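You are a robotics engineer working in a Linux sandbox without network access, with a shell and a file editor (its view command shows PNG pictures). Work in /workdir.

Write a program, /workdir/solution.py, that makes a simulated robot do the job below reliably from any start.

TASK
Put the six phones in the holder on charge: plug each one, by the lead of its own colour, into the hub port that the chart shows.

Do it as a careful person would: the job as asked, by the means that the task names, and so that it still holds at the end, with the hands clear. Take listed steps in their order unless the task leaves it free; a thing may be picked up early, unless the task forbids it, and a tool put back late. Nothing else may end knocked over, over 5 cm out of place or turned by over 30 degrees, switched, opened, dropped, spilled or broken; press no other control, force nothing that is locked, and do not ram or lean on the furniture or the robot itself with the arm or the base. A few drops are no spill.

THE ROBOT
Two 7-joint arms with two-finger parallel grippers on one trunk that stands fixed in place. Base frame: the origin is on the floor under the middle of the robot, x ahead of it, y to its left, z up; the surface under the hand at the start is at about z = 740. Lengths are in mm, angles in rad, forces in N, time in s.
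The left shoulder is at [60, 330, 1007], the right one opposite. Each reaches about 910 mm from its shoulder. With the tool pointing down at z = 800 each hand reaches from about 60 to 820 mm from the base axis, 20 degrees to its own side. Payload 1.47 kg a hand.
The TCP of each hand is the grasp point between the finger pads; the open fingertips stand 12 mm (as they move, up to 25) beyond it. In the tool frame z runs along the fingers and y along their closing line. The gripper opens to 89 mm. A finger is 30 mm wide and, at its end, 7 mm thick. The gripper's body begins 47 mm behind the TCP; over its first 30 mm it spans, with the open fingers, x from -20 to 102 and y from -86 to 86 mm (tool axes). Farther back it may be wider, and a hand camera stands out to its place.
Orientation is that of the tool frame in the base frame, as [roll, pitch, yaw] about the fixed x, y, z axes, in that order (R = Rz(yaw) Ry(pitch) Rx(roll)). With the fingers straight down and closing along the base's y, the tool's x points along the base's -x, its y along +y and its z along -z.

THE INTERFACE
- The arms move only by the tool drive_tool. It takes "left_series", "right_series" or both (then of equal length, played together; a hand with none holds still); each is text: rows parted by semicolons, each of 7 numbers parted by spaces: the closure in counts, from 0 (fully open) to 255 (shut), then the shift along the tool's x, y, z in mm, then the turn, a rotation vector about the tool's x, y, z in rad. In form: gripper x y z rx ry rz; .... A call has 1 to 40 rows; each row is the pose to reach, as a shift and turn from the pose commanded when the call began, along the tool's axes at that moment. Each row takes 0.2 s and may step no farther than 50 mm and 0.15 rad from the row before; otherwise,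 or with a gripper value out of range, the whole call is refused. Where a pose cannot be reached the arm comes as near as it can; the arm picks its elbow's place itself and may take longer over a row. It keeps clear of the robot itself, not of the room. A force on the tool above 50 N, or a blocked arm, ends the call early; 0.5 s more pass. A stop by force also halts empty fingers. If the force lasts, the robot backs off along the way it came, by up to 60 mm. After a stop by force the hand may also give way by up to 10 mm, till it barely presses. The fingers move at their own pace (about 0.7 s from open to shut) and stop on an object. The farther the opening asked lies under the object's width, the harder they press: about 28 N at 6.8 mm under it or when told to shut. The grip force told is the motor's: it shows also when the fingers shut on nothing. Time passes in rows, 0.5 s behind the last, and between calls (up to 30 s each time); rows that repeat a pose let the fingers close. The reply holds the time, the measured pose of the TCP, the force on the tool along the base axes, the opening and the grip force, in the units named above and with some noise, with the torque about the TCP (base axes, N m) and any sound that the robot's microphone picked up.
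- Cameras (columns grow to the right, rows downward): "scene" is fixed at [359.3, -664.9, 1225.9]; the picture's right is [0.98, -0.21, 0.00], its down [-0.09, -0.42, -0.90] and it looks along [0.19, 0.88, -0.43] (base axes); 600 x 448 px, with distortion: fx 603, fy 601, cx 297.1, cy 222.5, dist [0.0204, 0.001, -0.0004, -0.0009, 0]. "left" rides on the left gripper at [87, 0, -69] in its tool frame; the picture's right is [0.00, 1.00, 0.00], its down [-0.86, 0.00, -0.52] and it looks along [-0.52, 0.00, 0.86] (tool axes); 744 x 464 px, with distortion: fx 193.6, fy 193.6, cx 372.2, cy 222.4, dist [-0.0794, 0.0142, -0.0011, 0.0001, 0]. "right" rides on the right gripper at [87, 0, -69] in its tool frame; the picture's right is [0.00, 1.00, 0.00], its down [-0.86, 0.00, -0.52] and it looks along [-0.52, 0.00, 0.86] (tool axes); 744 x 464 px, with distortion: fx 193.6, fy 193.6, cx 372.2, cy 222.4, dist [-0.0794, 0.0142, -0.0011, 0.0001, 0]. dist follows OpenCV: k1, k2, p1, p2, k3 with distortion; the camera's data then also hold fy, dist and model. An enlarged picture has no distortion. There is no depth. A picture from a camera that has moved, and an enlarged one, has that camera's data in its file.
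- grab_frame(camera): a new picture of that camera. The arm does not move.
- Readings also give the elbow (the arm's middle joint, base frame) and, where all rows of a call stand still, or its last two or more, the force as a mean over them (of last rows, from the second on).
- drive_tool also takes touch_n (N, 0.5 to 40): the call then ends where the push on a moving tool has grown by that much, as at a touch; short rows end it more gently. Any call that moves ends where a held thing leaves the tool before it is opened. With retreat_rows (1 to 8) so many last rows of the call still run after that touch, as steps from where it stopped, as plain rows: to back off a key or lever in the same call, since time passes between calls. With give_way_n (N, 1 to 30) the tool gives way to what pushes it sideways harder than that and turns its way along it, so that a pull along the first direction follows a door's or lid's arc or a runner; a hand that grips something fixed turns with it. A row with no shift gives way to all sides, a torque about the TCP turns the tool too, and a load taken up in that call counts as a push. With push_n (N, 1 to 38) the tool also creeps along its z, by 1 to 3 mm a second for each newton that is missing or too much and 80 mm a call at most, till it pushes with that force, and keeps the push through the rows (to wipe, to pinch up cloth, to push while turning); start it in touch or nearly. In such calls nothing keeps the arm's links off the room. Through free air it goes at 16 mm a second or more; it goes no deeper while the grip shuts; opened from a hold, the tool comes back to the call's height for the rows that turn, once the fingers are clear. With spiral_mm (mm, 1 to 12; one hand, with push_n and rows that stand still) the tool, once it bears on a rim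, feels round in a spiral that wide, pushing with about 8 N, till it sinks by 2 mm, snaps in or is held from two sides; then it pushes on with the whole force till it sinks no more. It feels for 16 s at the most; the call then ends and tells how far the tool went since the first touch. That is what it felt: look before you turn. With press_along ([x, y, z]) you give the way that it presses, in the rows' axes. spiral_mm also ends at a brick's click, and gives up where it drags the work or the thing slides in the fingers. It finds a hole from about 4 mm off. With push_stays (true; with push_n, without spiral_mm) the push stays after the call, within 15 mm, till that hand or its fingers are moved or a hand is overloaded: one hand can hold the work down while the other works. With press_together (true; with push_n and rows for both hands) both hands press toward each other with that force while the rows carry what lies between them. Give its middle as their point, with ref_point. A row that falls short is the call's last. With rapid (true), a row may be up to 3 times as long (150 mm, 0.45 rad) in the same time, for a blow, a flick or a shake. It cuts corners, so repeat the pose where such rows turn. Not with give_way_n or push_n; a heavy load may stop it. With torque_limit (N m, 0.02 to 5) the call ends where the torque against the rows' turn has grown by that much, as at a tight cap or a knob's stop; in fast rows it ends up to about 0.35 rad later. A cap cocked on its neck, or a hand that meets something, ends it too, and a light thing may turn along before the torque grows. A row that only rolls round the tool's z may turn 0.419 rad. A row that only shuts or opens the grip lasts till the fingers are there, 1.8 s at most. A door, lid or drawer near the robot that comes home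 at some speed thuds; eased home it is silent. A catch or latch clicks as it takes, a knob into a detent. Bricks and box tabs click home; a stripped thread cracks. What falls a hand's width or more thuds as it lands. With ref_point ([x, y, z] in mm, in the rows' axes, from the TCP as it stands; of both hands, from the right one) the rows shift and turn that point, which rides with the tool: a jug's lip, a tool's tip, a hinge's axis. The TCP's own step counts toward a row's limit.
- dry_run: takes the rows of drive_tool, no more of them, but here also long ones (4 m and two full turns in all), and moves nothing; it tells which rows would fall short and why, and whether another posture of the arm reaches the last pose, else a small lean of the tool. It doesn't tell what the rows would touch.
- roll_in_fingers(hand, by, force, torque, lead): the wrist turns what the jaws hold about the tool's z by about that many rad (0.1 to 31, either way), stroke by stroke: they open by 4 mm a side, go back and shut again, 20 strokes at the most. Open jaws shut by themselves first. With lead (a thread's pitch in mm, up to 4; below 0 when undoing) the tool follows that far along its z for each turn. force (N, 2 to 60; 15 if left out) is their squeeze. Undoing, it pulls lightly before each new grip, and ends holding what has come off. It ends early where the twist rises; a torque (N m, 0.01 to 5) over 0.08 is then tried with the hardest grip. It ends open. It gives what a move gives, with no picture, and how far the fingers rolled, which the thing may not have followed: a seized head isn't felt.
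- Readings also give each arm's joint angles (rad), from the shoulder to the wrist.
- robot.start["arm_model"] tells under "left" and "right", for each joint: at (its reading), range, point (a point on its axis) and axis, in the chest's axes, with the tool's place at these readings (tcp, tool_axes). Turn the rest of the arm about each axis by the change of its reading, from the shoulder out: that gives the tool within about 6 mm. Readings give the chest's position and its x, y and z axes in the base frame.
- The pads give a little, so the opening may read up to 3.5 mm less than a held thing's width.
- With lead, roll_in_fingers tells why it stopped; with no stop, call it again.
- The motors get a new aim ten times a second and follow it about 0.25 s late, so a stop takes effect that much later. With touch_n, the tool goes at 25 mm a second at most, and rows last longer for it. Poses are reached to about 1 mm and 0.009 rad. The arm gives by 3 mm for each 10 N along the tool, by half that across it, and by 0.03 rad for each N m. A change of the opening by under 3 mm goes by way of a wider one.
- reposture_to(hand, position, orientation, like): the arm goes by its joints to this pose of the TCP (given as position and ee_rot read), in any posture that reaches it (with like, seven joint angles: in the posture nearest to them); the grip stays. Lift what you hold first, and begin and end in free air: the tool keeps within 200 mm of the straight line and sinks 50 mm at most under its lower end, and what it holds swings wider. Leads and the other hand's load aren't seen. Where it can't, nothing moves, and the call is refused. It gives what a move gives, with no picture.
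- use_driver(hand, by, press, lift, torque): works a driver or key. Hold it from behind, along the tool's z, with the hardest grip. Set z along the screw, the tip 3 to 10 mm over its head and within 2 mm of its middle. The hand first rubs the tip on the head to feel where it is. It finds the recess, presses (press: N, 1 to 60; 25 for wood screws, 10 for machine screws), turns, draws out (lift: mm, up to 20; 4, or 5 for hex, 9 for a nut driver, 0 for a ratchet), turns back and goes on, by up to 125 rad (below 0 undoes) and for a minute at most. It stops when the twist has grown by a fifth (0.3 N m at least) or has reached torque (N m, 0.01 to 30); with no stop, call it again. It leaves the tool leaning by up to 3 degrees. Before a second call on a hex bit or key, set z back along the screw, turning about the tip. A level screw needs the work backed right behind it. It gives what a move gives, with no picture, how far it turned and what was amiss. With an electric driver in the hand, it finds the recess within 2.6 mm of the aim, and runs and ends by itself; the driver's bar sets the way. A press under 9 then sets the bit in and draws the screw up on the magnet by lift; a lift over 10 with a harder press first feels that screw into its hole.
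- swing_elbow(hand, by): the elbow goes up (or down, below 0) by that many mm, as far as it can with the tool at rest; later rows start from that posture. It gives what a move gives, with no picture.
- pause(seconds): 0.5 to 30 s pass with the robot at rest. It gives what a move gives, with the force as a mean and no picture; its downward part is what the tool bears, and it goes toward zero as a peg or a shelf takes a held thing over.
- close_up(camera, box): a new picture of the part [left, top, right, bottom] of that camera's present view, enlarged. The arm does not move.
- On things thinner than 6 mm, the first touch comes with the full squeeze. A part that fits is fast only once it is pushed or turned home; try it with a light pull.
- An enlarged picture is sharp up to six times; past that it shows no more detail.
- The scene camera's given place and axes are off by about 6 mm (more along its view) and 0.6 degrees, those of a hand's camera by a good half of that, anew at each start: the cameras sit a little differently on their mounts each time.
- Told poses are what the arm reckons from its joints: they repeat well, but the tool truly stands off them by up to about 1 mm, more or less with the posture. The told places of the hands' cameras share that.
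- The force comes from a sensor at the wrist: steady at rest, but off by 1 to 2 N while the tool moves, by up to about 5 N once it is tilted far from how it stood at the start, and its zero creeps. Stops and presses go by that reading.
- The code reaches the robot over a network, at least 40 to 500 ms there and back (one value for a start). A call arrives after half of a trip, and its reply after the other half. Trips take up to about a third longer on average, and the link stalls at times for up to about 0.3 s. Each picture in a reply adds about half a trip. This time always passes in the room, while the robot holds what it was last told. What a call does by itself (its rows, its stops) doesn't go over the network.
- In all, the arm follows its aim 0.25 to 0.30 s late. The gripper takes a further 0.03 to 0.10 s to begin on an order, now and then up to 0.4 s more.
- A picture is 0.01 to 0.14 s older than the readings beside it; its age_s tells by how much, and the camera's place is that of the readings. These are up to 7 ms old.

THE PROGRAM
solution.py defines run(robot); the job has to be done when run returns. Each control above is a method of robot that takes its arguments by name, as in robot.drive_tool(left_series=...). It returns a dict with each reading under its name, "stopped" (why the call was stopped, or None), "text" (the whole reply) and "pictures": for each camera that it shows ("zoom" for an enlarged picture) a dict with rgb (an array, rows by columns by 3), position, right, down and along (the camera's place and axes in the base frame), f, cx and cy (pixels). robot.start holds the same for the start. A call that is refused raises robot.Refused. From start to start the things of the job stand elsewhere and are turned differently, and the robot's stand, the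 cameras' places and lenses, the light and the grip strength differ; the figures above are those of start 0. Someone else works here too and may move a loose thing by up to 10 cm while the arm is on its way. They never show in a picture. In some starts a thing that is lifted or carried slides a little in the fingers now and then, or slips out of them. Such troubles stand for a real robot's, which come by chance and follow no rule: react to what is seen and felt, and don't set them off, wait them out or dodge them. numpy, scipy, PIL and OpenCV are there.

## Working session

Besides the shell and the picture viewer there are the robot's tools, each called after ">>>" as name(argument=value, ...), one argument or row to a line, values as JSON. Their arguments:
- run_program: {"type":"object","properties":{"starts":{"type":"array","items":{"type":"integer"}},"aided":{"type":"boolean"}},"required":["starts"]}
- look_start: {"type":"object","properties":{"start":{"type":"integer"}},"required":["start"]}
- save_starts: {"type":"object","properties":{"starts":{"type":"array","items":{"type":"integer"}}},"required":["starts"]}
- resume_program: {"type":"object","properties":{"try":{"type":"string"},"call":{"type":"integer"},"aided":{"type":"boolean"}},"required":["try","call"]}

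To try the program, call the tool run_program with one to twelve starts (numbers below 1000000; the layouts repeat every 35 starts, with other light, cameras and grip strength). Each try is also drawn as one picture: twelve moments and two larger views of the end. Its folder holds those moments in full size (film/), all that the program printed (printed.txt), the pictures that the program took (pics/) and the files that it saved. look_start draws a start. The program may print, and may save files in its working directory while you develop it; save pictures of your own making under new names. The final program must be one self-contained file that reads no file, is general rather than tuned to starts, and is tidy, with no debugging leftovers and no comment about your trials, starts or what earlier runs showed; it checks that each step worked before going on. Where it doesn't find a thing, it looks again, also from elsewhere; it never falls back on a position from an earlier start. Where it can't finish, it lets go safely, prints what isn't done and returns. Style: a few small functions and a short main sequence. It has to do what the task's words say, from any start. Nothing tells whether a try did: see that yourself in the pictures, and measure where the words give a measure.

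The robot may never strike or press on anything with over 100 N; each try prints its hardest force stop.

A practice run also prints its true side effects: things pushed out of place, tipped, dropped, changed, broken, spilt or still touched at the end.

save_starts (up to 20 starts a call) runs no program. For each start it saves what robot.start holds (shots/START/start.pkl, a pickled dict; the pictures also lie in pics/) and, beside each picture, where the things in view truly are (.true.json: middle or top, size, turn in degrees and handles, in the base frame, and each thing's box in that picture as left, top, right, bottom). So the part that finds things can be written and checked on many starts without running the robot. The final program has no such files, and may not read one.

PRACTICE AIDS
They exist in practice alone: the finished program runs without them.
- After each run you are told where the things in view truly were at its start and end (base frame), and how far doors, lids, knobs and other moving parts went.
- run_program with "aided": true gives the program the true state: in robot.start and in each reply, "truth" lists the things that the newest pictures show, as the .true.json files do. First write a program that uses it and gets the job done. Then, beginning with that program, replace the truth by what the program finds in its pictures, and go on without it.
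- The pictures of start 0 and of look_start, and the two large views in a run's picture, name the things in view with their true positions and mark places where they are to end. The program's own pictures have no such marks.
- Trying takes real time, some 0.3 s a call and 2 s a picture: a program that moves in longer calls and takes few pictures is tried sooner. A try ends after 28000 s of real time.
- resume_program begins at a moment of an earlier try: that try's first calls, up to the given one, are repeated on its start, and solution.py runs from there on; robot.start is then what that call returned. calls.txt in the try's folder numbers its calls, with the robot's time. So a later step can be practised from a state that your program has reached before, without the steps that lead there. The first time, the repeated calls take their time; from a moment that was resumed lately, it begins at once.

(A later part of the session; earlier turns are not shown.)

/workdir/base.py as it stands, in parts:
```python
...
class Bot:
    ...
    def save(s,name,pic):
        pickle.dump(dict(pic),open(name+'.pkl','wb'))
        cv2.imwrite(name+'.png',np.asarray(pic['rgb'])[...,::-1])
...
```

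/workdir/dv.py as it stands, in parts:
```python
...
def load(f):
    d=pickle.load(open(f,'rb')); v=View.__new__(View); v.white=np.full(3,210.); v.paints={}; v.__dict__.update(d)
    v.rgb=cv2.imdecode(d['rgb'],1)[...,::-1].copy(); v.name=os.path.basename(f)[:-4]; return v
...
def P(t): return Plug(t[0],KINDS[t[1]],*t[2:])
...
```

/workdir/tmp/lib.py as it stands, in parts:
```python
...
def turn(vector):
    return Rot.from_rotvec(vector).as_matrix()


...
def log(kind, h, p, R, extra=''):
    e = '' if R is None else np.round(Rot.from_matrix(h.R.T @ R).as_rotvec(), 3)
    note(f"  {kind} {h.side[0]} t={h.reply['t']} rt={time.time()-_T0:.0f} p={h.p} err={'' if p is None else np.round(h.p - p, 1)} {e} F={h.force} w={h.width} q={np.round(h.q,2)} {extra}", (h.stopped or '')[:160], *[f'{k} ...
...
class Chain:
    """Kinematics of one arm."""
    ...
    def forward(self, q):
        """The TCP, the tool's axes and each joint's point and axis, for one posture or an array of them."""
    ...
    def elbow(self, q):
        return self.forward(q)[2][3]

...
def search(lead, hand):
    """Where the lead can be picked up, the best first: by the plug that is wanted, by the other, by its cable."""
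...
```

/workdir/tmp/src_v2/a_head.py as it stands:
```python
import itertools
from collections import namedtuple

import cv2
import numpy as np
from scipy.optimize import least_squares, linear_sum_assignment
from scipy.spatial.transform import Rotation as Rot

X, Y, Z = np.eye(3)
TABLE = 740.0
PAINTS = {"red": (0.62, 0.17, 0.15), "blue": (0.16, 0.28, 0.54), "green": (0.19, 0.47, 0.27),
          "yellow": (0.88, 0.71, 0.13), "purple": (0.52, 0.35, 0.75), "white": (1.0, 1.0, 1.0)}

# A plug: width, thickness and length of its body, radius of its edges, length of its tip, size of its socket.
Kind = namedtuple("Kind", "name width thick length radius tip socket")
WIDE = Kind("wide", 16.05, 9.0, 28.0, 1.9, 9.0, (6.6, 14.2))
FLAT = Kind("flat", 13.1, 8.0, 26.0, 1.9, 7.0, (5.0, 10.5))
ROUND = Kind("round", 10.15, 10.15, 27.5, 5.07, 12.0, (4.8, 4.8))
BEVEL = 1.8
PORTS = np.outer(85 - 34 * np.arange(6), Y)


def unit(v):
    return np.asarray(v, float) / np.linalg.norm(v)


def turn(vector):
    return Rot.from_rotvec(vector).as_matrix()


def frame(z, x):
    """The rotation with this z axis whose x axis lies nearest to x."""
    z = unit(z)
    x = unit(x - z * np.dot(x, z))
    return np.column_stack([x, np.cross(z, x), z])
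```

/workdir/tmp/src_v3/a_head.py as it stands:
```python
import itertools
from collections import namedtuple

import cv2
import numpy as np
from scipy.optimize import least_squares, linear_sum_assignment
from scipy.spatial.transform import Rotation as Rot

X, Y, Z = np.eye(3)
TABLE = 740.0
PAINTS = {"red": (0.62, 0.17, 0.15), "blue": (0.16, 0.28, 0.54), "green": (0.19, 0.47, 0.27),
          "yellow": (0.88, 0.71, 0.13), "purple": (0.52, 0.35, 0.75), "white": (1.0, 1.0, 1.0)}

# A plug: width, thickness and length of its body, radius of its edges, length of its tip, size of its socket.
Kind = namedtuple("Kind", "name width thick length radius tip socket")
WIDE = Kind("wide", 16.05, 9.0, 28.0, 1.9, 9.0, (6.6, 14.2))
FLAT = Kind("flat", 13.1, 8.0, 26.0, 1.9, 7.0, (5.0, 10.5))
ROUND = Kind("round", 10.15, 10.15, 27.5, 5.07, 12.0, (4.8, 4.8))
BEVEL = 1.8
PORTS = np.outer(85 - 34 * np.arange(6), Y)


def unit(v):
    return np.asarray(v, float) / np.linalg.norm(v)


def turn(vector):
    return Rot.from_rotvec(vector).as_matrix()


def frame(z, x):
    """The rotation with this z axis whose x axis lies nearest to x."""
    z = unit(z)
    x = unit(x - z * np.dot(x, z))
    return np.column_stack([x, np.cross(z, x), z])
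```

```bash
cd /workdir; ls runs | tail -12; for s in 41 45 46; do echo "== $s"; grep -nE 'leant|was blocked' runs/021_start$s/log.txt | cut -c1-420 | head -12; done
```

```text
020_start26
020_start3
020_start7
020_start9
021_start41
021_start45
021_start46
021_start48
021_start49
021_start61
021_start62
021_start65
== 41
489:  move l t=665.6 rt=1264 p=[ 560.4  218.6 1255.9] err=[22.5  8.6 -3.7] [ 0.   -0.   -0.02] F=[ 0.5  0.  -0.3] w=13.2 q=[ 0.78 -0.21 -0.33  1.65 -0.52  1.24 -2.35] {} stopped in row 13 (left hand): the arm was blocked (forearm on something outside); the commanded pose is now the measured one the left forearm leant on something, up to 53 N:  hardest press of base, trunk or arm so far: 46 N stops so far: 1
490:  move r t=666.6 rt=1266 p=[ 405.6 -280.3 1034.1] err=  F=[ 0.1 -0.7 -0.2] w=50.1 q=[ 0.15 -0.61  0.01  2.45 -0.03  1.11  0.17] {}  the left forearm leant on something, up to 16 N:  hardest press of base, trunk or arm so far: 46 N stops so far: 1
491:  repo r t=669.5 rt=1271 p=[411.4 -98.8 967.7] err=[-0.1 -0.   0.1] [ 0.  0. -0.] F=[ 0.4 -0.2 -0.8] w=50.1 q=[ 0.77 -0.24  0.18  2.48 -1.02  1.02  1.42] [ 0.04 -0.   -0.04  0.   -0.01  0.    0.  ]  the left forearm leant on something, up to 18 N:  hardest press of base, trunk or arm so far: 46 N stops so far: 1
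492:  repo r t=671.8 rt=1275 p=[406.1  83.2 902.9] err=[-0.3  0.4 -0.2] [-0. -0.  0.] F=[ 0.4 -0.4 -0.4] w=50.1 q=[ 1.07  0.18  0.07  2.43 -2.14  1.    2.68] [ 0.09 -0.   -0.09  0.    0.   -0.01  0.01]  the left forearm leant on something, up to 17 N:  hardest press of base, trunk or arm so far: 46 N stops so far: 1
494:  move r t=675.3 rt=1281 p=[381.4 158.8 902.8] err=[-0.1 -0.1 -0.3] [-0. -0.  0.] F=[ 0.4 -0.7 -0.7] w=50.1 q=[ 1.19  0.33  0.08  2.22 -1.98  1.04  2.57] {}  the left forearm leant on something, up to 17 N:  hardest press of base, trunk or arm so far: 46 N stops so far: 1
496:  repo r t=677.2 rt=1285 p=[481.7 196.9 830.6] err=[ 0.6 -0.7 -0.7] [-0.  0. -0.] F=[ 0.3  0.2 -0.8] w=50.1 q=[ 1.09  0.7   0.02  1.89 -2.19  1.02  2.7 ] [-0.01  0.    0.02  0.   -0.    0.01 -0.01]  the left forearm leant on something, up to 17 N:  hardest press of base, trunk or arm so far: 46 N stops so far: 1
498:  move r t=679.1 rt=1288 p=[519.2 210.  833.1] err=[-0.1  0.2  0.3] [ 0.   -0.   -0.01] F=[ 0.3 -0.3 -0.5] w=50.1 q=[ 1.04  0.77  0.01  1.76 -2.22  0.96  2.66] {}  the left forearm leant on something, up to 16 N:  hardest press of base, trunk or arm so far: 46 N stops so far: 1
499:  move r t=680.6 rt=1290 p=[519.2 210.6 833.4] err=  F=[ 0.1 -0.2 -0.5] w=15.6 q=[ 1.04  0.77  0.01  1.76 -2.22  0.95  2.65] {}  the left forearm leant on something, up to 15 N:  hardest press of base, trunk or arm so far: 46 N stops so far: 1
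502:  repo l t=681.7 rt=1292 p=[ 560.6  215.1 1248.7] err=[-14.6   8.1 139.1] [ 0.  0. -0.] F=[ 0.1 -0.2 -0.6] w=12.9 q=[ 0.73 -0.21 -0.29  1.67 -0.52  1.22 -2.34] [-0.91 -0.02  0.77  0.4   0.14 -0.44  0.02] stopped (left hand): the arm was blocked; the commanded pose is now the measured one the left forearm leant on something, up to 25 N:  hardest press of base, trunk or arm so far: 46 N stops so far: 2
504:  repo l t=683.8 rt=1295 p=[ 575.5  206.5 1109.1] err=[ 0.3 -0.5 -0.5] [-0.  0. -0.] F=[ 0.3 -0.2 -0.2] w=12.9 q=[-0.18 -0.23  0.49  2.07 -0.38  0.78 -2.32] [-0.03 -0.01  0.03  0.    0.01 -0.   -0.  ]  the left forearm leant on something, up to 5 N:  hardest press of base, trunk or arm so far: 46 N stops so far: 2
== 45
464:  move l t=592.8 rt=1213 p=[517.3 318.  813.4] err=[-0.6 -1.9  2.3] [-0.    0.   -0.01] F=[-0.7  0.   0. ] w=29.6 q=[-0.82  0.19  0.79  2.45 -0.08  0.38  2.7 ] {}  the left forearm leant on something, up to 30 N: 
466:  move l t=594.0 rt=1216 p=[519.9 318.1 810.7] err=[ 1.1 -0.9 27.2] [ 0.01  0.01 -0.03] F=[-0.8 -0.4  0.2] w=19.5 q=[-0.78  0.2   0.76  2.46 -0.13  0.35  2.74] {} stopped in row 2 (left hand): the arm was blocked (forearm on something outside); the commanded pose is now the measured one the left forearm leant on something, up to 57 N:  hardest press of base, trunk or arm so far: 56 N stops so far: 1
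467:  move l t=595.5 rt=1217 p=[522.1 317.2 808.4] err=[ 3.3 -1.8 44.9] [ 0.03  0.01 -0.04] F=[-0.7 -0.2  0.1] w=19.5 q=[-0.75  0.2   0.73  2.46 -0.17  0.32  2.77] {'touch_n': 3} stopped in row 5 (left hand): the arm was blocked (forearm on something outside); the commanded pose is now the measured one the left forearm leant on something, up to 53 N:  hardest press of base, trunk or arm so far: 56 N stops so far: 2
470:  move l t=597.2 rt=1218 p=[522.1 317.2 915. ] err=[0. 0. 0.]  F=[-0.8 -0.2  0.2] w=19.5 q=[-0.81 -0.13  0.81  2.37  0.27  0.67  2.47] {}  the left forearm leant on something, up to 28 N:  hardest press of base, trunk or arm so far: 56 N stops so far: 2
477:  move l t=608.2 rt=1230 p=[532.3 355.7 885.7] err=[-0.9  2.8 75.4] [ 0.01 -0.02 -0.  ] F=[-0.7  0.  -0.1] w=29.6 q=[-1.39  0.05  1.31  2.33  0.08  0.63  2.51] {} stopped in row 3 (left hand): the arm was blocked (forearm on something outside); the commanded pose is now the measured one the left forearm leant on something, up to 31 N:  hardest press of base, trunk or arm so far: 56 N stops so far: 3
479:  move l t=609.4 rt=1232 p=[533.3 351.5 883.5] err=[ -0.5   0.1 100.1] [ 0.01 -0.02 -0.06] F=[-0.6 -0.6 -0.1] w=21.4 q=[-1.36  0.07  1.3   2.33  0.04  0.62  2.53] {} stopped in row 2 (left hand): the arm was blocked; the commanded pose is now the measured one the left forearm leant on something, up to 45 N:  hardest press of base, trunk or arm so far: 56 N stops so far: 4
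480:  move l t=610.7 rt=1233 p=[533.5 346.7 878.8] err=[ -0.3  -4.7 115.4] [ 0.02 -0.02 -0.07] F=[-0.7 -0.5  0. ] w=21.4 q=[-1.33  0.09  1.28  2.34 -0.01  0.61  2.57] {'touch_n': 3} stopped in row 4 (left hand): the arm was blocked (forearm on something outside); the commanded pose is now the measured one the left forearm leant on something, up to 44 N:  hardest press of base, trunk or arm so far: 56 N stops so far: 
483:  move l t=611.7 rt=1234 p=[532.5 347.6 915.4] err=[-1.   0.9  0.4]  F=[-0.6  0.   0.1] w=21.4 q=[-1.35 -0.13  1.27  2.29  0.29  0.74  2.35] {}  the left forearm leant on something, up to 35 N:  hardest press of base, trunk or arm so far: 56 N stops so far: 5
490:  move l t=623.0 rt=1248 p=[517.2 317.2 814.1] err=[-0.6 -2.6  3. ] [ 0.01 -0.   -0.01] F=[-1.  -0.5  0.2] w=29.6 q=[-0.83  0.19  0.81  2.45 -0.12  0.37  2.72] {}  the left forearm leant on something, up to 47 N:  hardest press of base, trunk or arm so far: 56 N stops so far: 5
492:  move l t=624.7 rt=1251 p=[519.7 316.  812.7] err=[ 1.  -2.9 29.1] [ 0.02  0.   -0.05] F=[-0.6 -0.1  0.1] w=19.5 q=[-0.8   0.2   0.79  2.46 -0.15  0.35  2.75] {} stopped in row 3 (left hand): the arm was blocked (forearm on something outside); the commanded pose is now the measured one the left forearm leant on something, up to 56 N:  hardest press of base, trunk or arm so far: 56 N stops so far: 6
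493:  move l t=626.2 rt=1252 p=[521.3 315.  809.2] err=[ 2.6 -3.9 45.6] [ 0.03  0.01 -0.05] F=[-0.4 -0.3  0. ] w=19.5 q=[-0.77  0.2   0.75  2.46 -0.2   0.33  2.79] {'touch_n': 3} stopped in row 5 (left hand): the arm was blocked (forearm on something outside); the commanded pose is now the measured one the left forearm leant on something, up to 64 N:  hardest press of base, trunk or arm so far: 62 N stops so far: 7
496:  move l t=627.9 rt=1254 p=[521.1 315.5 914.6] err=[-0.2  0.5 -0.4]  F=[-0.5 -0.4 -0.1] w=19.5 q=[-0.83 -0.14  0.83  2.37  0.27  0.67  2.46] {}  the left forearm leant on something, up to 39 N:  hardest press of base, trunk or arm so far: 62 N stops so far: 7
== 46
604:  move l t=807.9 rt=1519 p=[ 559.2  218.1 1254.3] err=[20.7  9.  -5.4] [ 0.01 -0.01 -0.01] F=[-0.2  0.2  0. ] w=16.0 q=[ 0.87 -0.22 -0.4   1.65 -0.55  1.25 -2.32] {} stopped in row 13 (left hand): the arm was blocked (forearm on something outside); the commanded pose is now the measured one the left forearm leant on something, up to 51 N:  hardest press of base, trunk or arm so far: 46 N stops so far: 1
605:  repo l t=810.5 rt=1522 p=[ 445.9   29.4 1174.5] err=[ 0.2 -0.8 -0.2] [ 0.01 -0.   -0.  ] F=[-0.4  0.5 -0.5] w=16.0 q=[ 0.83  0.31 -0.1   1.02 -0.16  1.97 -0.89] [-0.05 -0.01  0.08  0.01 -0.02 -0.    0.02]  the left forearm leant on something, up to 14 N:  hardest press of base, trunk or arm so far: 46 N stops so far: 1
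```

```bash
cd /workdir; cat dv.py | head -40; cat tmp/ed.py; cat mk.sh; cat sm.py | head -60
```

```text
import pickle, glob, sys, os, numpy as np, cv2, importlib.util
sys.path.insert(0,'/workdir')
src=''.join(open(f).read() for f in ['/workdir/src/a_head.py','/workdir/src/dev.py']+sorted(glob.glob('/workdir/src/[b-y]_*.py')))
open('/workdir/tmp/lib.py','w').write(src)
sys.path.insert(0,'/workdir/tmp')
from lib import *
import lib
np.set_printoptions(precision=2,suppress=True,linewidth=170)
def load(f):
    d=pickle.load(open(f,'rb')); v=View.__new__(View); v.white=np.full(3,210.); v.paints={}; v.__dict__.update(d)
    v.rgb=cv2.imdecode(d['rgb'],1)[...,::-1].copy(); v.name=os.path.basename(f)[:-4]; return v
def montage(ims,nc,sc=1.0,names=None,out='/workdir/tmp/a.png'):
    H=max(i.shape[0] for i in ims); W=max(i.shape[1] for i in ims); t=[]
    for k,i in enumerate(ims):
        if i.ndim==2: i=np.dstack([i]*3)
        c=np.zeros((H,W,3),np.uint8); c[:i.shape[0],:i.shape[1]]=i
        c=cv2.resize(c,None,fx=sc,fy=sc,interpolation=cv2.INTER_AREA if sc<1 else cv2.INTER_CUBIC)
        if names: cv2.putText(c,str(names[k]),(3,14),0,0.5,(255,255,0),1)
        t.append(c)
    while len(t)%nc: t.append(np.zeros_like(t[0]))
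    cv2.imwrite(out,np.vstack([np.hstack(t[j:j+nc]) for j in range(0,len(t),nc)])[...,::-1])
def show(files,nc,sc):
    vs=[load(f) for f in files]; montage([v.rgb for v in vs],nc,sc,[v.name for v in vs])
def calib(v,d,side):
    m,h,W=pickle.load(open('/workdir/tmp/cal.pkl','rb'))[d,side]; v.white=W; v.place(m); v.hub=h; return v
def draw(v,plug,im=None,col=(255,0,255)):
    im=v.rgb.copy() if im is None else im
    pts,_=outline(v,plug)
    for u in v.project(plug.at+np.vstack([pts,[[plug.kind.tip,0,0]]])@plug.axes.T): cv2.circle(im,tuple(np.round(u*16).astype(int)),16,col,-1,cv2.LINE_AA,4)
    return im
KINDS={k.name:k for k in (WIDE,FLAT,ROUND,CABLE)}
def P(t): return Plug(t[0],KINDS[t[1]],*t[2:])
def drawn(f):
    v=load(f); im=v.rgb.copy()
    for t in [t for t in getattr(v,"plugs",[]) if t[1]!="cable"]: draw(v,P(t),im)
    if hasattr(v,'socket'): cv2.drawMarker(im,tuple(np.round(v.project(v.socket)).astype(int)),(255,0,255),0,12)
    return im
def look(pat,nc,sc,crop=None):
    fs=sorted(f for p in pat.split() for f in glob.glob('/workdir/runs/'+p+'.pkl'))
    montage([drawn(f)[:,crop:744-crop] if crop else drawn(f) for f in fs],nc,sc,[f.split('/')[-2].split('start')[1]+':'+os.path.basename(f)[:-4] for f in fs])
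import re
def sub(f,a,b):
    f='/workdir/src/'+f; s=open(f).read(); assert s.count(a)==1,(f,a,s.count(a)); open(f,'w').write(s.replace(a,b))
def fn(f,name,new):
    f='/workdir/src/'+f; s=open(f).read(); i=s.index(f'def {name}('); rest=s[i:]; k=re.search(r'\n\n\n(?=\S)|\n*\Z',rest); open(f,'w').write(s[:i]+new.strip('\n')+rest[k.start():])
#!/bin/bash
cd /workdir; cat src/a_head.py src/dev.py src/[b-y]_*.py $1 src/z_dev.py > solution.py; python3 -m py_compile solution.py
"""summary of a run: python3 sm.py 018 [start ...] [-v] [-q]"""
import sys,glob,re
run=sys.argv[1]; v='-v' in sys.argv; q='-q' in sys.argv; want=[a for a in sys.argv[2:] if a[0]!='-']
for d in sorted(glob.glob(f'/workdir/runs/{run}_start*'),key=lambda d:int(d.split('start')[1].split('_')[0])):
    st=d.split('start')[1]
    if want and st not in want: continue
    try: L=open(d+'/log.txt').read()
    except OSError: print(st,'no log'); continue
    parts=L.split('===== '); out=[]
    flags=lambda p:[k+(f'x{p.count(k)}' if p.count(k)>1 else '') for k in ('NOROUTE','NOTRAVEL','AGAIN','Traceback','HIDDEN','passed its limit','OUTWARD','SHORT','way=-1') if k in p]+re.findall(r'^HEARD (.*)',p,re.M)+re.findall(r'^SETBACK (.*)',p,re.M)
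    if flags(parts[0]): out.append('survey:'+','.join(flags(parts[0])))
    for p in parts[1:]:
        m=re.match(r"(\w+) (\w+) (\d+) ([\d.]+) call (\d+)",p)
        f=flags(p); fa=lambda r:re.findall(r,p,re.M); seats=fa(r'^SEAT.* the (\w+) (-?[\d.]+) (\w*) '); ns=p.count('\nsearch'); nh=p.count('\nhang'); np_=p.count('\npair')
        if v or f or ns>2 or np_>1 or any(s[2]!='snap' for s in seats) or m[2] in('let_go','unplug'):
            bits=[f'srch{ns}']*(ns>0)+[f'hang{nh}/{np_}']*(nh>0)+fa(r'^close \w+ (\w+ \[.*?\] yaw=\S+ dip=\S+ roll=\S+ s=\S+)')+['t='+x for x in fa(r'^touch (\S+)')]+['near '+x for x in fa(r'^near (\S+ \[.*?\] \S+)')]+['w='+x for x in fa(r'^width (\S+)')]+['held '+x for x in fa(r'^held (\S+ moved \[.*?\])')]+['sock '+x for x in fa(r'^socket (\[.*?\] \S+)')]+['poke '+x for x in fa(r'^poke (\S+)')]+['rim '+x for x in fa(r'^rim (\S+)')]+[' '.join(s) for s in seats]
            if q: bits=bits[:1]
            out.append(re.sub(' +',' ',f"{m[1]} {m[2]}@{m[5]} "+' '.join(bits)+' | '*bool(f)+'; '.join(f)))
    print(f'## {st}: snaps', L.count('\nSNAPPED'), 'refusals', L.count('REFUSED'), *re.findall(r'^END.*',L,re.M), *re.findall(r"^Not done: the (\w+) lead's plug for the (\w+)",L,re.M)); [print('   ',o[:330]) for o in out]
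```

```bash
cd /workdir; cat tmp/mock.py; cat lg.py
```

```text
"""kinematic dry run of the whole job with perfect sight: python3 tmp/mock.py [starts] [swap]"""
from dv import *
import json, time, re
LOG=[]; lib.note=lambda *a:LOG.append(' '.join(map(str,a))); lib.log=lambda *a:None; lib.dump=lambda *a,**k:None; lib.truth_of=lambda *a:''; lib._CALLS=[0]
ONLY=[a for a in sys.argv if a in PAINTS]
HUBS={14:(393,80),26:(493,130),27:(543,80),0:(543,130),30:(543,130),**{k:(493,80) for k in (2,9,12,13,15,17,24,25,29)}}
LAY,CO=lay_out,close_on; MODE=next((a for a in sys.argv if a in ('lay','far')),'')
class Rb:
    class Refused(Exception): pass
    def __init__(s,st): s.start=pickle.load(open(f'/workdir/shots/{st}/start.pkl','rb')); s.r=dict(s.start); s.calls=0; s.gap=1e9; s.taut=0; s.worst=''
    def put(s,h,q,w=None):
        for qq in np.linspace(h.q,q,8):
            a,ra=h.chain.balls(qq,20); b,rb=h.other.chain.balls(h.other.q,20); g=(np.linalg.norm(a[:,None]-b,axis=-1)-ra[:,None]-rb).min()
            if g<s.gap: s.gap=g; G=np.linalg.norm(a[:,None]-b,axis=-1)-ra[:,None]-rb; i,j=np.unravel_index(G.argmin(),G.shape); s.worst=[l.split()[2] for l in LOG if l.startswith('==')][-1:]+[h.side[0],int(i),int(j),s.lead and s.lead.port.done,a[i].round().tolist(),b[j].round().tolist()]
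            p,R=h.chain.forward(qq)[:2]
            if s.lead:
                rears=[]
                for e in s.lead.ends:
                    if e.done: rears.append(e.at+50*Z)
                    elif e.hand.held:
                        pp,RR=(p,R) if e.hand is h else (e.hand.p,e.hand.R); rears.append(pp+RR@(e.hand.held.at-50*e.hand.held.axes[:,0]))
                if len(rears)==2 and not s.fresh: s.taut=max(s.taut,np.linalg.norm(rears[0]-rears[1]))
        if np.abs(q-h.q).max()>0.02: s.fresh=False
        s.r[h.side+'_position']=p; s.r[h.side+'_ee_rot']=Rot.from_matrix(R).as_euler('xyz'); s.r[h.side+'_joint angles']=q
        if w is not None: s.r[h.side+'_width']=w
        s.calls+=1; s.r['stopped']=None; s.r['heard']=''; return s.r
    def reposture_to(s,hand,position,like,orientation): return s.put(s.h[hand],np.array(like))
    def pause(s,seconds): return s.r
    def grab_frame(s,camera): return {'pictures':{'scene':s.start['pictures']['scene']}}
    def drive_tool(s,**k):
        side='left' if 'left_series' in k else 'right'; h=s.h[side]; v=np.array(k[side+'_series'].split(';')[-1].split(),float)
        p,R=h.p+h.R@v[1:4],h.R@turn(v[4:]); q=h.q
        for _ in range(2): q,miss=h.chain.inverse(p,R,q,h.bench.wall)
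        if miss>3 or not h.chain.legal(q): LOG.append(f'SHORT {side} {miss:.0f}')
        w=88.7*(1-v[0]/255)
        if v[0]==255:
            w=s.kind.width
            if h.width>w+2: s.fresh=True
        r=s.put(h,q,w)
        if 'push_n' in k: r['heard']='snap'
        return r
def job(st,swap=False):
    LOG.clear(); rb=Rb(st); b=Bench(); b.hub=np.array([*HUBS.get(st,(543,30)),775.]); L,Rr=[Hand(rb,s,b) for s in ('left','right')]; L.other,Rr.other=Rr,L; rb.h={'left':L,'right':Rr}; rb.lead=None
    for h in (L,Rr): h.hear(rb.put(h,h.q)); h.look=lambda *a:None
    b.leads=[Lead(L if y>0 else Rr,c,b.hub+PORTS[n-1],b.hub+[161,y,z],k) for c,k,y,z,n in (('yellow',FLAT,-37,100,3),('green',FLAT,37,100,4),('white',ROUND,-111,84,6),('blue',ROUND,111,84,1),('purple',FLAT,-185,100,5),('red',FLAT,185,100,2))]
    b.update(); T={t['name']:t for f in glob.glob(f'/workdir/shots/{st}/pics/*.true.json') for t in (lambda t:t if isinstance(t,list) else t['things'])(json.load(open(f)))}
    laid={}; rng=np.random.default_rng(st+sum(int(a[4:]) for a in sys.argv if a.startswith('seed'))); rel={}
    def HP(v,c,spot,way):
        h=next(l for l in b.leads if l.colour==c).phone.hand; F=frame(Z,h.R[:,2])
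        if c not in rel: rel[c]=(np.array([-35,0,-432])+rng.uniform(-1,1,3)*[22,35,18], turn(Z*rng.uniform(-1.57,1.57))@frame(-X,-Z)@turn([0,rng.uniform(-.35,.35),rng.uniform(-.6,.6)]))
        return Plug(c,WIDE,h.p+F@rel[c][0],F@rel[c][1],0.8)
    def search(lead,hand):
        if lead.port.done: return []
        if lead.colour in laid:
            sg=laid[lead.colour]; a=turn(Z*(-sg*np.pi/2+np.random.uniform(-.3,.3))); pl=Plug(lead.colour,lead.phone.kind,b.hub+[-95,-70*sg,-31],a,0.8)
            spot=b.hub+[-70,20*lead.hand.sign,-30]; lead.hand.aim(spot+300*Z,spot-40*X); return [pl]
        out=[]
        for nm,kind,dy in (('small',lead.phone.kind,-30),('wide',WIDE,0)):
            t=T.get(f'{lead.colour} {nm} plug') or dict(centre=T['purple charging lead']['centre']+np.array([120,dy,2]),yaw=-90)
            a=turn(Z*np.radians(t['yaw']+90)); out.append(Plug(lead.colour,kind,np.array(t['centre'])+13*a[:,0],a,0.8))
        spot=b.hub+[40,160*lead.hand.sign,-30]; lead.hand.aim(spot+300*Z,spot-40*X); return out[MODE=='lay':]
    lib.search=search; lib.close_look=lambda lead,hand,p:p; lib.find_socket=lambda v,at,*a:(at,1); lib.feel_held=lambda *a:None; lib.still_view=lambda *a:None
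    def sight_held(h):
        if MODE=='far' and h.held.kind is not WIDE and h.held.colour not in laid: h.firm=False
        need(h.firm,'turned')
    lib.sight_held=sight_held
    for h in (L,Rr): h.look=lambda *a:None
    lib.hanging_plug=HP; lib.fit_plug=lambda v,p,*a:p
    def lay(h): laid[h.held.colour]=h.sign; LAY(h)
    lib.lay_out=lay
    def co(h,p): rb.kind=p.kind; CO(h,p)
    lib.close_on=co
    for h in (L,Rr): park(h)
    out=[]
    for lead in b.leads:
        if ONLY and lead.colour not in ONLY:
            for e in lead.ends: e.done=True
            b.update(); continue
        rb.lead=lead; rb.gap=1e9; rb.taut=0; n=len(LOG); connect(lead)
        fl=[l[:44] for l in LOG[n:] if re.match('SETB|SHORT|STRAI|present.*None|lay [1-9]|NOTRAVEL.* [1-9]$|grip .*way=-1'+'|grip wide'*(MODE!='lay'),l) and not (MODE=='far' and re.search('turned|out of sight',l))]
        if fl or not lead.done or rb.gap<58 or rb.taut>340: out.append(f"{lead.colour}{'' if lead.done else ' FAILED'} gap {rb.gap:.0f} {rb.worst if rb.gap<58 else ''} taut {rb.taut:.0f} {sorted(set(fl))}")
    for h in (L,Rr):
        lib.sits=lambda *a:True
        if attempt(inspect,h): out.append('inspect failed')
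    if 'log' in sys.argv: print('\n'.join(l[:500] for l in LOG))
    print(f'{st} {b.hub[:2]} calls {rb.calls}',*out,sep='\n    ' if out else ' ',flush=True)
if __name__=='__main__':
    import warnings; warnings.simplefilter('ignore')
    for st in [int(a) for a in sys.argv[1:] if a.isdigit()]: job(st,'swap' in sys.argv)
"""compact log: python3 lg.py 018_start14 from_call [nsections]"""
import sys,re
L=open(f'/workdir/runs/{sys.argv[1]}/log.txt').read().split('===== ')
i=next(i for i,p in enumerate(L) if re.match(rf'.* call {sys.argv[2]}\n',p))
for p in L[i:i+int(sys.argv[3]) if len(sys.argv)>3 else i+1]:
    for l in p.split('\n'):
        if l.startswith('REFUSED'): l='REFUSED'
        l=re.sub(r' rt=\d+','',l); l=re.sub(r'err=(\[.*?\])? (\[.*?\])? F',lambda m:('err='+m[1]+' ' if m[1] and max(abs(float(x)) for x in m[1][1:-1].split())>2 else '')+'F',l)
        if 'q' not in sys.argv: l=re.sub(r' q=\[.*?\]( \[.*?\])?','',l)
        l=re.sub(r"'press_along': \[.*?\]",'',l); l=re.sub(r'\[ +','[',l); l=re.sub(' +',' ',l).replace(' {}','')
        if l.strip(): print(l[:200])
```

```bash
cd /workdir; export PYTHONPATH=$PYTHONPATH:/workdir:/workdir/tmp; cat > tmp/wall.py <<'EOF'
from dv import *
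import re
import matplotlib; matplotlib.use('Agg'); import matplotlib.pyplot as plt
HUBS={14:(393,80),26:(493,130),27:(543,80),0:(543,130),30:(543,130),**{k:(493,80) for k in (2,9,12,13,15,17,24,25,29)}}
st=pickle.load(open('/workdir/shots/0/start.pkl','rb')); C=Chain(st,'left')
rows=[]
for f in sorted(glob.glob('/workdir/runs/0*/log.txt')):
    s=int(re.search(r'start(\d+)',f)[1]); hx,hy=HUBS.get(s%35,(543,30))
    for l in open(f):
        m=re.match(r'  (move|repo) l .* q=\[(.*?)\]',l)
        if m:
            q=np.array(m[2].split(),float); p,R,P,A=C.forward(q); e=P[3]+100*A[3]
            rows.append([*e,*P[3],hx,hy,'left forearm leant' in l and 'blocked' in l,*A[3], s, int(f.split('/')[3][:3])])
r=np.array(rows); np.save('/workdir/tmp/wall.npy',r)
print(len(r))
for row in r[r[:,8]>0]: print(row.round(2))
for hy in (30,80,130):
    k=(r[:,7]==hy)&(r[:,8]==0); o=np.argsort(-r[k][:,1])[:12]; print('free',hy); [print(x.round(2)) for x in r[k][o]]
EOF
python3 tmp/wall.py 2>&1 | tail -70; python3 - <<'EOF'
import json,glob
t=json.load(open(glob.glob('/workdir/shots/10/pics/*scene*.true.json')[0]))
t=t if isinstance(t,list) else t['things']
print([x['name'] for x in t])
EOF
```

```text
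Traceback (most recent call last):
  File "/workdir/tmp/wall.py", line 3, in <module>
    import matplotlib; matplotlib.use('Agg'); import matplotlib.pyplot as plt
    ^^^^^^^^^^^^^^^^^
ModuleNotFoundError: No module named 'matplotlib'
['red charging lead', 'red wide plug', 'red small plug', 'blue charging lead', 'blue wide plug', 'blue small plug', 'green charging lead', 'green wide plug', 'green small plug', 'yellow charging lead', 'yellow wide plug', 'yellow small plug', 'white charging lead', 'white wide plug', 'white small plug', 'purple charging lead']
```

```bash
cd /workdir; export PYTHONPATH=$PYTHONPATH:/workdir:/workdir/tmp; sed -i '/matplotlib/d' tmp/wall.py; python3 tmp/wall.py 2>&1 | tail -70
```

```text
9286
[ 285.29  514.26 1124.63  291.55  424.5  1168.28  493.     80.      1.     -0.06    0.9    -0.44    2.     16.  ]
[ 223.62  470.35 1235.25  206.45  375.56 1262.07  543.     30.      1.      0.17    0.95   -0.27    5.     16.  ]
[ 191.47  469.76 1255.51  168.29  375.73 1280.45  543.     30.      1.      0.23    0.94   -0.25    5.     16.  ]
[ 192.03  458.04 1261.46  168.43  363.11 1282.21  543.     30.      1.      0.24    0.95   -0.21    5.     16.  ]
[ 224.69  459.2  1241.    206.82  363.47 1263.73  543.     30.      1.      0.18    0.96   -0.23    5.     16.  ]
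[ 107.    440.35 1297.19   62.99  350.8  1303.95  543.     30.      1.      0.44    0.9    -0.07   41.     21.  ]
[ 104.14  439.08 1298.12   61.08  349.02 1304.08  543.     30.      1.      0.43    0.9    -0.06   41.     21.  ]
[ 150.29  470.37 1272.94  153.26  371.36 1286.62  543.     30.      1.     -0.03    0.99   -0.14   45.     21.  ]
[ 151.47  469.17 1273.17  154.44  370.1  1286.41  543.     30.      1.     -0.03    0.99   -0.13   45.     21.  ]
[ 106.88  448.05 1294.16  114.89  348.48 1298.98  543.     30.      1.     -0.08    1.     -0.05   45.     21.  ]
[ 110.57  452.64 1291.59  116.62  353.05 1298.32  543.     30.      1.     -0.06    1.     -0.07   45.     21.  ]
[ 113.54  457.54 1288.88  118.63  358.04 1297.48  543.     30.      1.     -0.05    0.99   -0.09   45.     21.  ]
[ 150.48  470.64 1272.74  152.47  371.66 1286.84  543.     30.      1.     -0.02    0.99   -0.14   45.     21.  ]
[ 150.68  469.98 1273.02  153.66  370.94 1286.55  543.     30.      1.     -0.03    0.99   -0.14   45.     21.  ]
[ 110.64  444.34 1295.02   64.74  355.9  1303.52  543.     30.      1.      0.46    0.88   -0.08   46.     21.  ]
free 30
[ 226.14  470.61 1233.26  209.19  375.87 1260.42  543.     30.      0.      0.17    0.95   -0.27    5.     16.  ]
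[ 145.83  470.47 1274.36  149.7   371.45 1287.77  543.     30.      0.     -0.04    0.99   -0.13   45.     21.  ]
[ 223.62  470.35 1235.25  206.45  375.56 1262.07  543.     30.      0.      0.17    0.95   -0.27    5.     16.  ]
[ 146.44  470.32 1274.24  149.32  371.3  1287.91  543.     30.      0.     -0.03    0.99   -0.14   45.     21.  ]
[ 215.49  470.08 1241.03  197.72  375.15 1266.96  543.     30.      0.      0.18    0.95   -0.26    5.     16.  ]
[ 201.65  465.45 1252.28  180.83  370.56 1275.97  543.     30.      0.      0.21    0.95   -0.24    5.     16.  ]
[ 222.1   459.08 1242.86  204.06  363.31 1265.31  543.     30.      0.      0.18    0.96   -0.22    5.     16.  ]
[ 222.1   459.08 1242.86  204.06  363.31 1265.31  543.     30.      0.      0.18    0.96   -0.22    5.     16.  ]
[ 172.42  458.4  1270.54  174.48  358.89 1280.23  543.     30.      0.     -0.02    1.     -0.1     3.     18.  ]
[ 172.42  458.4  1270.54  174.48  358.89 1280.23  543.     30.      0.     -0.02    1.     -0.1     3.     18.  ]
[ 172.42  458.4  1270.54  174.48  358.89 1280.23  543.     30.      0.     -0.02    1.     -0.1     3.     18.  ]
[ 165.36  456.13 1274.53  166.23  356.56 1283.78  543.     30.      0.     -0.01    1.     -0.09    3.     18.  ]
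free 80
[ 159.95  510.92 1243.32  174.72  415.17 1268.09  393.     80.      0.     -0.15    0.96   -0.25   14.     18.  ]
[ 159.95  510.92 1243.32  174.72  415.17 1268.09  393.     80.      0.     -0.15    0.96   -0.25   14.     18.  ]
[ 159.95  510.92 1243.32  174.72  415.17 1268.09  393.     80.      0.     -0.15    0.96   -0.25   14.     18.  ]
[ 155.2   500.11 1253.12  167.32  403.23 1274.78  393.     80.      0.     -0.12    0.97   -0.22   14.     18.  ]
[ 140.92  485.83 1267.29  151.07  387.83 1284.41  393.     80.      0.     -0.1     0.98   -0.17   14.     18.  ]
[ 131.35  477.47 1274.85  147.06  379.5  1287.3   393.     80.      0.     -0.16    0.98   -0.12   14.     16.  ]
[ 140.13  475.86 1273.25  156.94  377.9  1284.31  393.     80.      0.     -0.17    0.98   -0.11   14.     16.  ]
[ 108.68  475.43 1280.99  134.8   379.4  1290.83  393.     80.      0.     -0.26    0.96   -0.1    14.     16.  ]
[ 108.68  475.43 1280.99  134.8   379.4  1290.83  393.     80.      0.     -0.26    0.96   -0.1    14.     16.  ]
[ 108.68  475.43 1280.99  134.8   379.4  1290.83  393.     80.      0.     -0.26    0.96   -0.1    14.     16.  ]
[ 141.59  475.05 1273.25  157.41  376.93 1284.31  393.     80.      0.     -0.16    0.98   -0.11   14.     16.  ]
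[ 139.18  473.72 1274.69  154.93  375.55 1285.4   393.     80.      0.     -0.16    0.98   -0.11   14.     16.  ]
free 130
[ 249.83  510.06 1180.48  236.67  422.92 1227.73  543.    130.      0.      0.13    0.87   -0.47    0.     16.  ]
[ 246.17  508.89 1185.59  232.28  421.32 1231.83  543.    130.      0.      0.14    0.88   -0.46    0.     16.  ]
[ 271.73  508.3  1155.09  263.21  421.59 1204.18  543.    130.      0.      0.09    0.87   -0.49    0.     16.  ]
[ 271.73  508.3  1155.09  263.21  421.59 1204.18  543.    130.      0.      0.09    0.87   -0.49    0.     16.  ]
[ 262.58  505.61 1170.32  249.2   419.13 1218.72  543.    130.      0.      0.13    0.86   -0.48    0.     16.  ]
[ 263.22  505.51 1169.64  281.28  409.19 1189.56  543.    130.      0.     -0.18    0.96   -0.2     0.     18.  ]
[ 269.35  505.32 1161.87  287.    409.07 1182.44  543.    130.      0.     -0.18    0.96   -0.21    0.     18.  ]
[ 269.35  505.32 1161.87  287.    409.07 1182.44  543.    130.      0.     -0.18    0.96   -0.21    0.     18.  ]
[ 269.35  505.32 1161.87  287.    409.07 1182.44  543.    130.      0.     -0.18    0.96   -0.21    0.     18.  ]
[ 256.21  504.32 1179.25  273.73  407.84 1198.9   543.    130.      0.     -0.18    0.96   -0.2     0.     16.  ]
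[ 256.21  504.32 1179.25  273.73  407.84 1198.9   543.    130.      0.     -0.18    0.96   -0.2     0.     16.  ]
[ 257.09  503.82 1178.74  273.82  407.34 1199.    543.    130.      0.     -0.17    0.96   -0.2     0.     16.  ]
```

```bash
cd /workdir; export PYTHONPATH=$PYTHONPATH:/workdir:/workdir/tmp; cat > tmp/ns.py <<'EOF'
from dv import *
import re
st=pickle.load(open('/workdir/shots/0/start.pkl','rb')); CH={s[0]:Chain(st,s) for s in ('left','right')}
pairs=[]
for f in sorted(glob.glob('/workdir/runs/02[01]*/log.txt')):
    last={}
    for l in open(f):
        m=re.match(r'  (move|repo) (\w) t=(\S+) .* q=\[(.*?)\]',l)
        if m:
            q=np.array(m[4].split(),float)
            if m[1]=='move' and m[2] in last and 'stopped' not in l and 'push_n' not in l:
                pairs.append((m[2],last[m[2]][0],q,float(m[3])-last[m[2]][1]))
            last[m[2]]=q,float(m[3])
def sim(C,q,q1,W,n=12):
    p0,R0=C.forward(q)[:2]; p1,R1=C.forward(q1)[:2]; w=Rot.from_matrix(R1@R0.T).as_rotvec()
    for s in list(np.linspace(0,1,n+1)[1:])+[1]:
        p,R=p0+s*(p1-p0),turn(s*w)@R0
        at,tool,P,A=C.forward(q); J=np.vstack([np.cross(A,at-P).T,300*A.T]); miss=np.r_[p-at,300*Rot.from_matrix(R@tool.T).as_rotvec()]
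        Wi=np.diag(1/np.array(W,float)); q=q+Wi@J.T@np.linalg.solve(J@Wi@J.T+1e-1*np.eye(6),miss)
    return q
if __name__=='__main__':
    big=[p for p in pairs if np.linalg.norm(CH[p[0]].forward(p[1])[0]-CH[p[0]].forward(p[2])[0])>90]
    print(len(pairs),len(big))
    for W in ([1]*7,[1,1,4,1,1,1,1],[2,2,2,2,1,1,1],[.5,1,.5,1,1,1,1]):
        e=np.array([np.linalg.norm(CH[s].elbow(sim(CH[s],a,b,W))-CH[s].elbow(b)) for s,a,b,_ in big[::3]])
        print(W,np.percentile(e,[50,75,90,97,100]))
EOF
python3 tmp/ns.py; grep -n '' runs/021_start41/log.txt | sed -n '484,489p' | cut -c1-220; grep -n '' runs/021_start45/log.txt | sed -n '459,464p;474,477p' | cut -c1-220
```

```text
3512 745
[1, 1, 1, 1, 1, 1, 1] [ 0.5   1.24  2.64  4.55 16.75]
[1, 1, 4, 1, 1, 1, 1] [ 1.37  8.1  14.16 22.85 67.75]
[2, 2, 2, 2, 1, 1, 1] [ 0.85  2.8   5.6   8.51 22.32]
[0.5, 1, 0.5, 1, 1, 1, 1] [ 0.82  3.41  7.06 13.09 25.38]
484:===== red hand_over 0 651.4 call 406
485:REFUSED 3 left [ 0.33  0.46 -0.39  1.67  0.33  0.89  2.48] [ 0.7   0.11 -0.65  1.87 -0.29  0.61 -2.56] [ 0.15 -0.61  0.01  2.44 -0.03  1.11  0.17]
486:  repo l t=655.4 rt=1247 p=[ 687.3  321.4 1002.2] err=[-0.5 -0.1  0.3] [ 0. -0.  0.] F=[ 0.6  0.  -0.6] w=13.2 q=[ 0.44  0.27 -0.44  1.77 -0.01  0.75 -0.02] [ 0.07  0.01 -0.08 -0.    0.03 -0.   -0.02] 
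487:  repo l t=659.1 rt=1253 p=[ 684.5  314.  1079. ] err=[ 0.  -0.2 -0.6] [0. 0. 0.] F=[ 0.4 -0.1 -0.2] w=13.2 q=[ 0.59  0.1  -0.53  1.86 -0.32  0.61 -2.54] [ 0.12  0.01 -0.12  0.    0.02 -0.   -0.02] 
488:  move l t=662.4 rt=1258 p=[ 684.8  314.4 1260. ] err=[0.3 0.2 0.4] [ 0. -0.  0.] F=[ 0.5  0.2 -0.5] w=13.2 q=[ 0.6   0.18 -0.58  1.26 -0.13  1.12 -2.74] {} 
489:  move l t=665.6 rt=1264 p=[ 560.4  218.6 1255.9] err=[22.5  8.6 -3.7] [ 0.   -0.   -0.02] F=[ 0.5  0.  -0.3] w=13.2 q=[ 0.78 -0.21 -0.33  1.65 -0.52  1.24 -2.35] {} stopped in row 13 (left hand): the arm was blocked
459:  move l t=584.1 rt=1203 p=[ 404.7  338.5 1035.4] err=  F=[-0.4 -0.3 -0.1] w=29.6 q=[-0.24 -0.64  0.17  2.45  0.13  1.12 -0.14] {} 
460:  repo l t=585.9 rt=1205 p=[532.2 187.6 946.3] err=[-0.1 -0.4  0.2] [-0.  0.  0.] F=[-0.9 -0.2  0.1] w=29.6 q=[-0.27 -0.15  0.59  2.38 -0.11  0.49  0.41] [-0.04 -0.    0.04  0.    0.02 -0.   -0.02] 
461:search 40 160 ['red flat [538.5 309.3 744.4] yaw=-27 dip=-4 roll=0 s=0.80', 'red wide [553.9 342.2 744.5] yaw=-27 dip=-4 roll=-1 s=0.77']
462:  repo l t=591.4 rt=1212 p=[518.2 319.7 916. ] err=[ 0.3 -0.2 -0.1] [ 0.  0. -0.] F=[-0.7 -0.6  0.3] w=29.6 q=[-0.88 -0.14  0.86  2.35  0.31  0.72  2.44] [-0.05 -0.01  0.05 -0.    0.02  0.01 -0.01] 
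463:grip flat Grip(way=1, lean=0.21, roll=0)
464:  move l t=592.8 rt=1213 p=[517.3 318.  813.4] err=[-0.6 -1.9  2.3] [-0.    0.   -0.01] F=[-0.7  0.   0. ] w=29.6 q=[-0.82  0.19  0.79  2.45 -0.08  0.38  2.7 ] {}  the left forearm leant on something, up to 30 N: 
474:search 40 160 ['red flat [538.8 309.2 744.5] yaw=-27 dip=-4 roll=1 s=0.80', 'red wide [553.8 342.2 744.4] yaw=-27 dip=-4 roll=-2 s=0.76']
475:  repo l t=607.1 rt=1229 p=[533.4 352.7 915.1] err=[ 0.2 -0.2 -0.2] [-0.  0.  0.] F=[-0.7 -0.1  0.3] w=29.6 q=[-1.36 -0.12  1.26  2.29  0.34  0.74  2.34] [-0.06 -0.02  0.05 -0.    0.03  0.01 -0.02]  hardest press of 
476:grip wide Grip(way=1, lean=0.21, roll=0)
477:  move l t=608.2 rt=1230 p=[532.3 355.7 885.7] err=[-0.9  2.8 75.4] [ 0.01 -0.02 -0.  ] F=[-0.7  0.  -0.1] w=29.6 q=[-1.39  0.05  1.31  2.33  0.08  0.63  2.51] {} stopped in row 3 (left hand): the arm was blocked (fo
```

```bash
cd /workdir; python3 sm.py 021 | cut -c1-260
```

```text
## 41: snaps 12 refusals 7 END cpu 51 real 1420
    red plug_in@422 held 0.83 moved [0. 0. 0.] sock [-0.4 -0.2 0. ] 0.95 poke -0.2 rim 1.0 hub 9.1 snap | NOTRAVEL
## 45: snaps 12 refusals 1 END cpu 79 real 1682
    white plug_in@217 held 0.64 moved [ 1.1 -1.6 0.8] sock [1.2 0. 0. ] 0.49 sock [-1.2 0.4 0. ] 1.0 poke -0.0 rim 1.7 phone 15.8 snap | HIDDEN
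    red fetch@388 srch1 flat [539.7 309. 744.7] yaw=-26 dip=1 roll=-0 s=0.80 t=40.9 | something lies close beside it
    red fetch@400 srch1 wide [554.7 341.4 745. ] yaw=-26 dip=2 roll=0 s=0.82 t=111.4 | something lies close beside it
    red fetch@410 srch1 flat [539.6 309. 744.7] yaw=-25 dip=1 roll=-0 s=0.81 t=41.6 | something lies close beside it
    red fetch@420 srch5 | it lies out of sight or out of reach
    red let_go@447 
    red plug_in@489 | NOTRAVEL; it cannot be slackened
    red plug_in@490 | NOTRAVEL; it cannot be slackened
    red let_go@491 
    red plug_in@507 | NOTRAVEL; it cannot be slackened
    red plug_in@508 | NOTRAVEL; it cannot be slackened
## 46: snaps 12 refusals 7 END cpu 83 real 1716
    white fetch@168 srch5 wide [ 621.6 -217.2 746.5] yaw=-45 dip=-1 roll=-1 s=0.29 | it does not lie where it seemed to
    white fetch@187 srch5 cable [ 552.5 -101.7 742. ] yaw=105 dip=-0 roll=0 s=0.66 t=1.2 w=2.5
    white let_go@206 | NOTRAVEL
    blue fetch@285 srch1 round [591.6 251.4 746.5] yaw=-10 dip=-1 roll=-0 s=0.78 t=3.2 | something lies close beside it
    blue let_go@315 
    purple hand_over@409 hang3/2 near 0.25 [-0. 0.01 -0.01] 0.8 w=15.6
    red fetch@484 srch1 wide [704.8 327.2 745.5] yaw=5 dip=1 roll=0 s=0.86 t=-0.2 w=16.0 | NOTRAVELx9
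    red let_go@500 
## 48: snaps 11 refusals 4 END cpu 95 real 2183
    green plug_in@132 held 0.83 moved [ 0.1 -1.6 0.1] sock [ 4.2 -4. 0. ] 0.36 sock [4.4 1.6 0. ] 0.37 poke -4.6 rim 2.6 hub 18.0 | HIDDENx2; a plug slipped out of the fingers
    green hand_over@159 | thud; a plug slipped out of the fingers
    green fetch@163 srch5 | it lies out of sight or out of reach
    green let_go@196 | NOTRAVEL
    green fetch@207 srch5 wide [367.2 110.8 746. ] yaw=49 dip=1 roll=-0 s=0.86 t=0.0 w=16.0
    green let_go@232 
    green fetch@243 srch1 flat [417.1 38.2 744.4] yaw=-110 dip=1 roll=0 s=0.36 | it does not lie where it seemed to
    green fetch@251 srch1 flat [417. 38.4 744.4] yaw=-110 dip=2 roll=-0 s=0.38 | it does not lie where it seemed to
    green fetch@259 srch1 cable [540. 240.3 742. ] yaw=45 dip=-0 roll=0 s=0.65 t=1.8 w=2.9 | NOTRAVELx10
    green let_go@270 
    green fetch@281 srch2 flat [430.5 272.1 746.2] yaw=-11 dip=-3 roll=1 s=0.29 | it does not lie where it seemed to
    blue plug_in@393 held 0.73 moved [ 8. -1.9 4. ] sock [-0.4 -0.6 0. ] 0.96 poke 3.1 rim 0.2 hub 6.9 | AGAIN
    red fetch@502 srch1 wide [670.7 377.4 745.8] yaw=9 dip=0 roll=-0 s=0.87 t=0.3 w=16.0 | NOTRAVELx9
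    red let_go@516 
    green let_go@615 
    green plug_in@670 | Traceback
## 49: snaps 12 refusals 10 END cpu 82 real 1788
    green hand_over@114 hang3/2 near 0.25 [-0.07 0.01 -0.66] 0.59 w=15.7
    green plug_in@160 held 0.76 moved [-0.2 -1. -0.1] sock [-0.2 0. 0. ] 0.99 poke -0.3 rim 1.2 phone 8.2 snap | NOTRAVEL; OUTWARD
    purple fetch@323 srch1 cable [ 521.7 -192.2 742. ] yaw=0 dip=-0 roll=0 s=0.80 t=1.5 w=1.9 | NOTRAVELx5
    purple let_go@339 
    purple fetch@350 srch5 wide [278.1 94.5 744.7] yaw=116 dip=1 roll=-0 s=0.86 t=1.2 w=16.0
    purple let_go@371 | NOTRAVEL
    purple fetch@382 srch1 cable [251. -74. 742.] yaw=120 dip=-0 roll=0 s=0.74 t=1.7 w=3.2 | NOTRAVELx9
    purple let_go@393 
    purple fetch@404 srch2 flat [ 326.7 -205.6 747.4] yaw=-27 dip=-0 roll=82 s=0.29 | it does not lie where it seemed to
    purple let_go@430 
    purple hand_over@453 hang2/2 near 0.25 [-0.06 -0.15 0.28] 0.69 w=16.0 | NOTRAVEL
    purple plug_in@497 held 0.79 moved [ 2.6 -1. 1.5] sock [0.2 0.6 0. ] 1.0 poke 0.4 rim 0.5 phone 7.7 snap | NOTRAVEL; OUTWARD
    red fetch@518 srch1 flat [557.8 342.7 743.7] yaw=6 dip=1 roll=0 s=0.82 t=1.5 w=13.1 | NOTRAVEL
## 61: snaps 12 refusals 4 END cpu 50 real 1437
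    yellow hand_over@45 hang2/1 near 0.25 [-0.33 -0.06 -0.49] 0.74 w=16.0 | NOTRAVEL
    blue fetch@240 srch3 round [489.1 336.7 744.7] yaw=-14 dip=-1 roll=1 s=0.77 t=2.0 w=10.1
## 62: snaps 12 refusals 8 END cpu 94 real 2182
    yellow hand_over@48 hang2/2 near 0.25 [-0.02 0.04 -0.72] 0.79 w=16.0
    yellow plug_in@88 held 0.78 moved [1.2 0.4 0.8] sock [0. 0.2 0. ] 1.0 poke 2.3 rim 0.5 phone 7.6 snap | pop; thud
    yellow fetch@121 srch3 | NOTRAVELx9; it lies out of sight or out of reach
    yellow fetch@129 srch3 | NOTRAVELx9; it lies out of sight or out of reach
    yellow unplug@137 w=15.6 | pop
    yellow let_go@148 
    yellow fetch@161 srch1 cable [446.6 157.7 742. ] yaw=150 dip=-0 roll=0 s=0.78 t=1.0 w=2.3 | NOTRAVELx9
    yellow let_go@173 | NOTRAVELx2
    yellow fetch@186 srch1 flat [ 488. -154. 743.1] yaw=-2 dip=9 roll=-3 s=0.51 t=4.1 | something lies close beside it
    yellow let_go@207 | NOTRAVEL
    yellow fetch@219 srch1 flat [467.1 -8.2 745.4] yaw=-126 dip=1 roll=4 s=0.15 | it does not lie where it seemed to
    yellow fetch@227 srch1 flat [467. -7.8 745. ] yaw=-126 dip=1 roll=4 s=0.15 | it does not lie where it seemed to
    yellow let_go@246 | NOTRAVEL
    yellow fetch@257 srch1 flat [444.4 -94.5 743.8] yaw=137 dip=1 roll=-3 s=0.85 t=4.4 | something lies close beside it
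    green hand_over@288 hang3/2 near 0.25 [-0.01 0.07 0.31] 0.74 w=16.0
    yellow let_go@631 | NOTRAVEL
    yellow plug_in@669 | NOTRAVEL; it cannot be slackened
    yellow plug_in@670 | NOTRAVEL; it cannot be slackened
    yellow let_go@671 
    yellow plug_in@687 | NOTRAVEL; it cannot be slackened
    yellow plug_in@688 | NOTRAVEL; it cannot be slackened
    yellow let_go@689 
    yellow plug_in@705 | NOTRAVEL; it cannot be slackened
    yellow plug_in@706 | NOTRAVELx2; it cannot be slackened
    all inspect@721 | Traceback
## 65: snaps 12 refusals 6 END cpu 56 real 1561
    green hand_over@111 hang2/2 near 0.25 [0.02 0.04 0.06] 0.71 w=16.1
    purple let_go@330 | NOTRAVELx2
    purple hand_over@354 hang4/2 near 0.25 [-0.33 0.03 0.01] 0.74 w=16.1
    purple plug_in@403 held 0.79 moved [-1. -0.6 -0.7] sock [ 0.4 -0.4 0. ] 0.99 poke -3.1 rim 2.1 phone 11.6 snap | NOTRAVEL; OUTWARD
```

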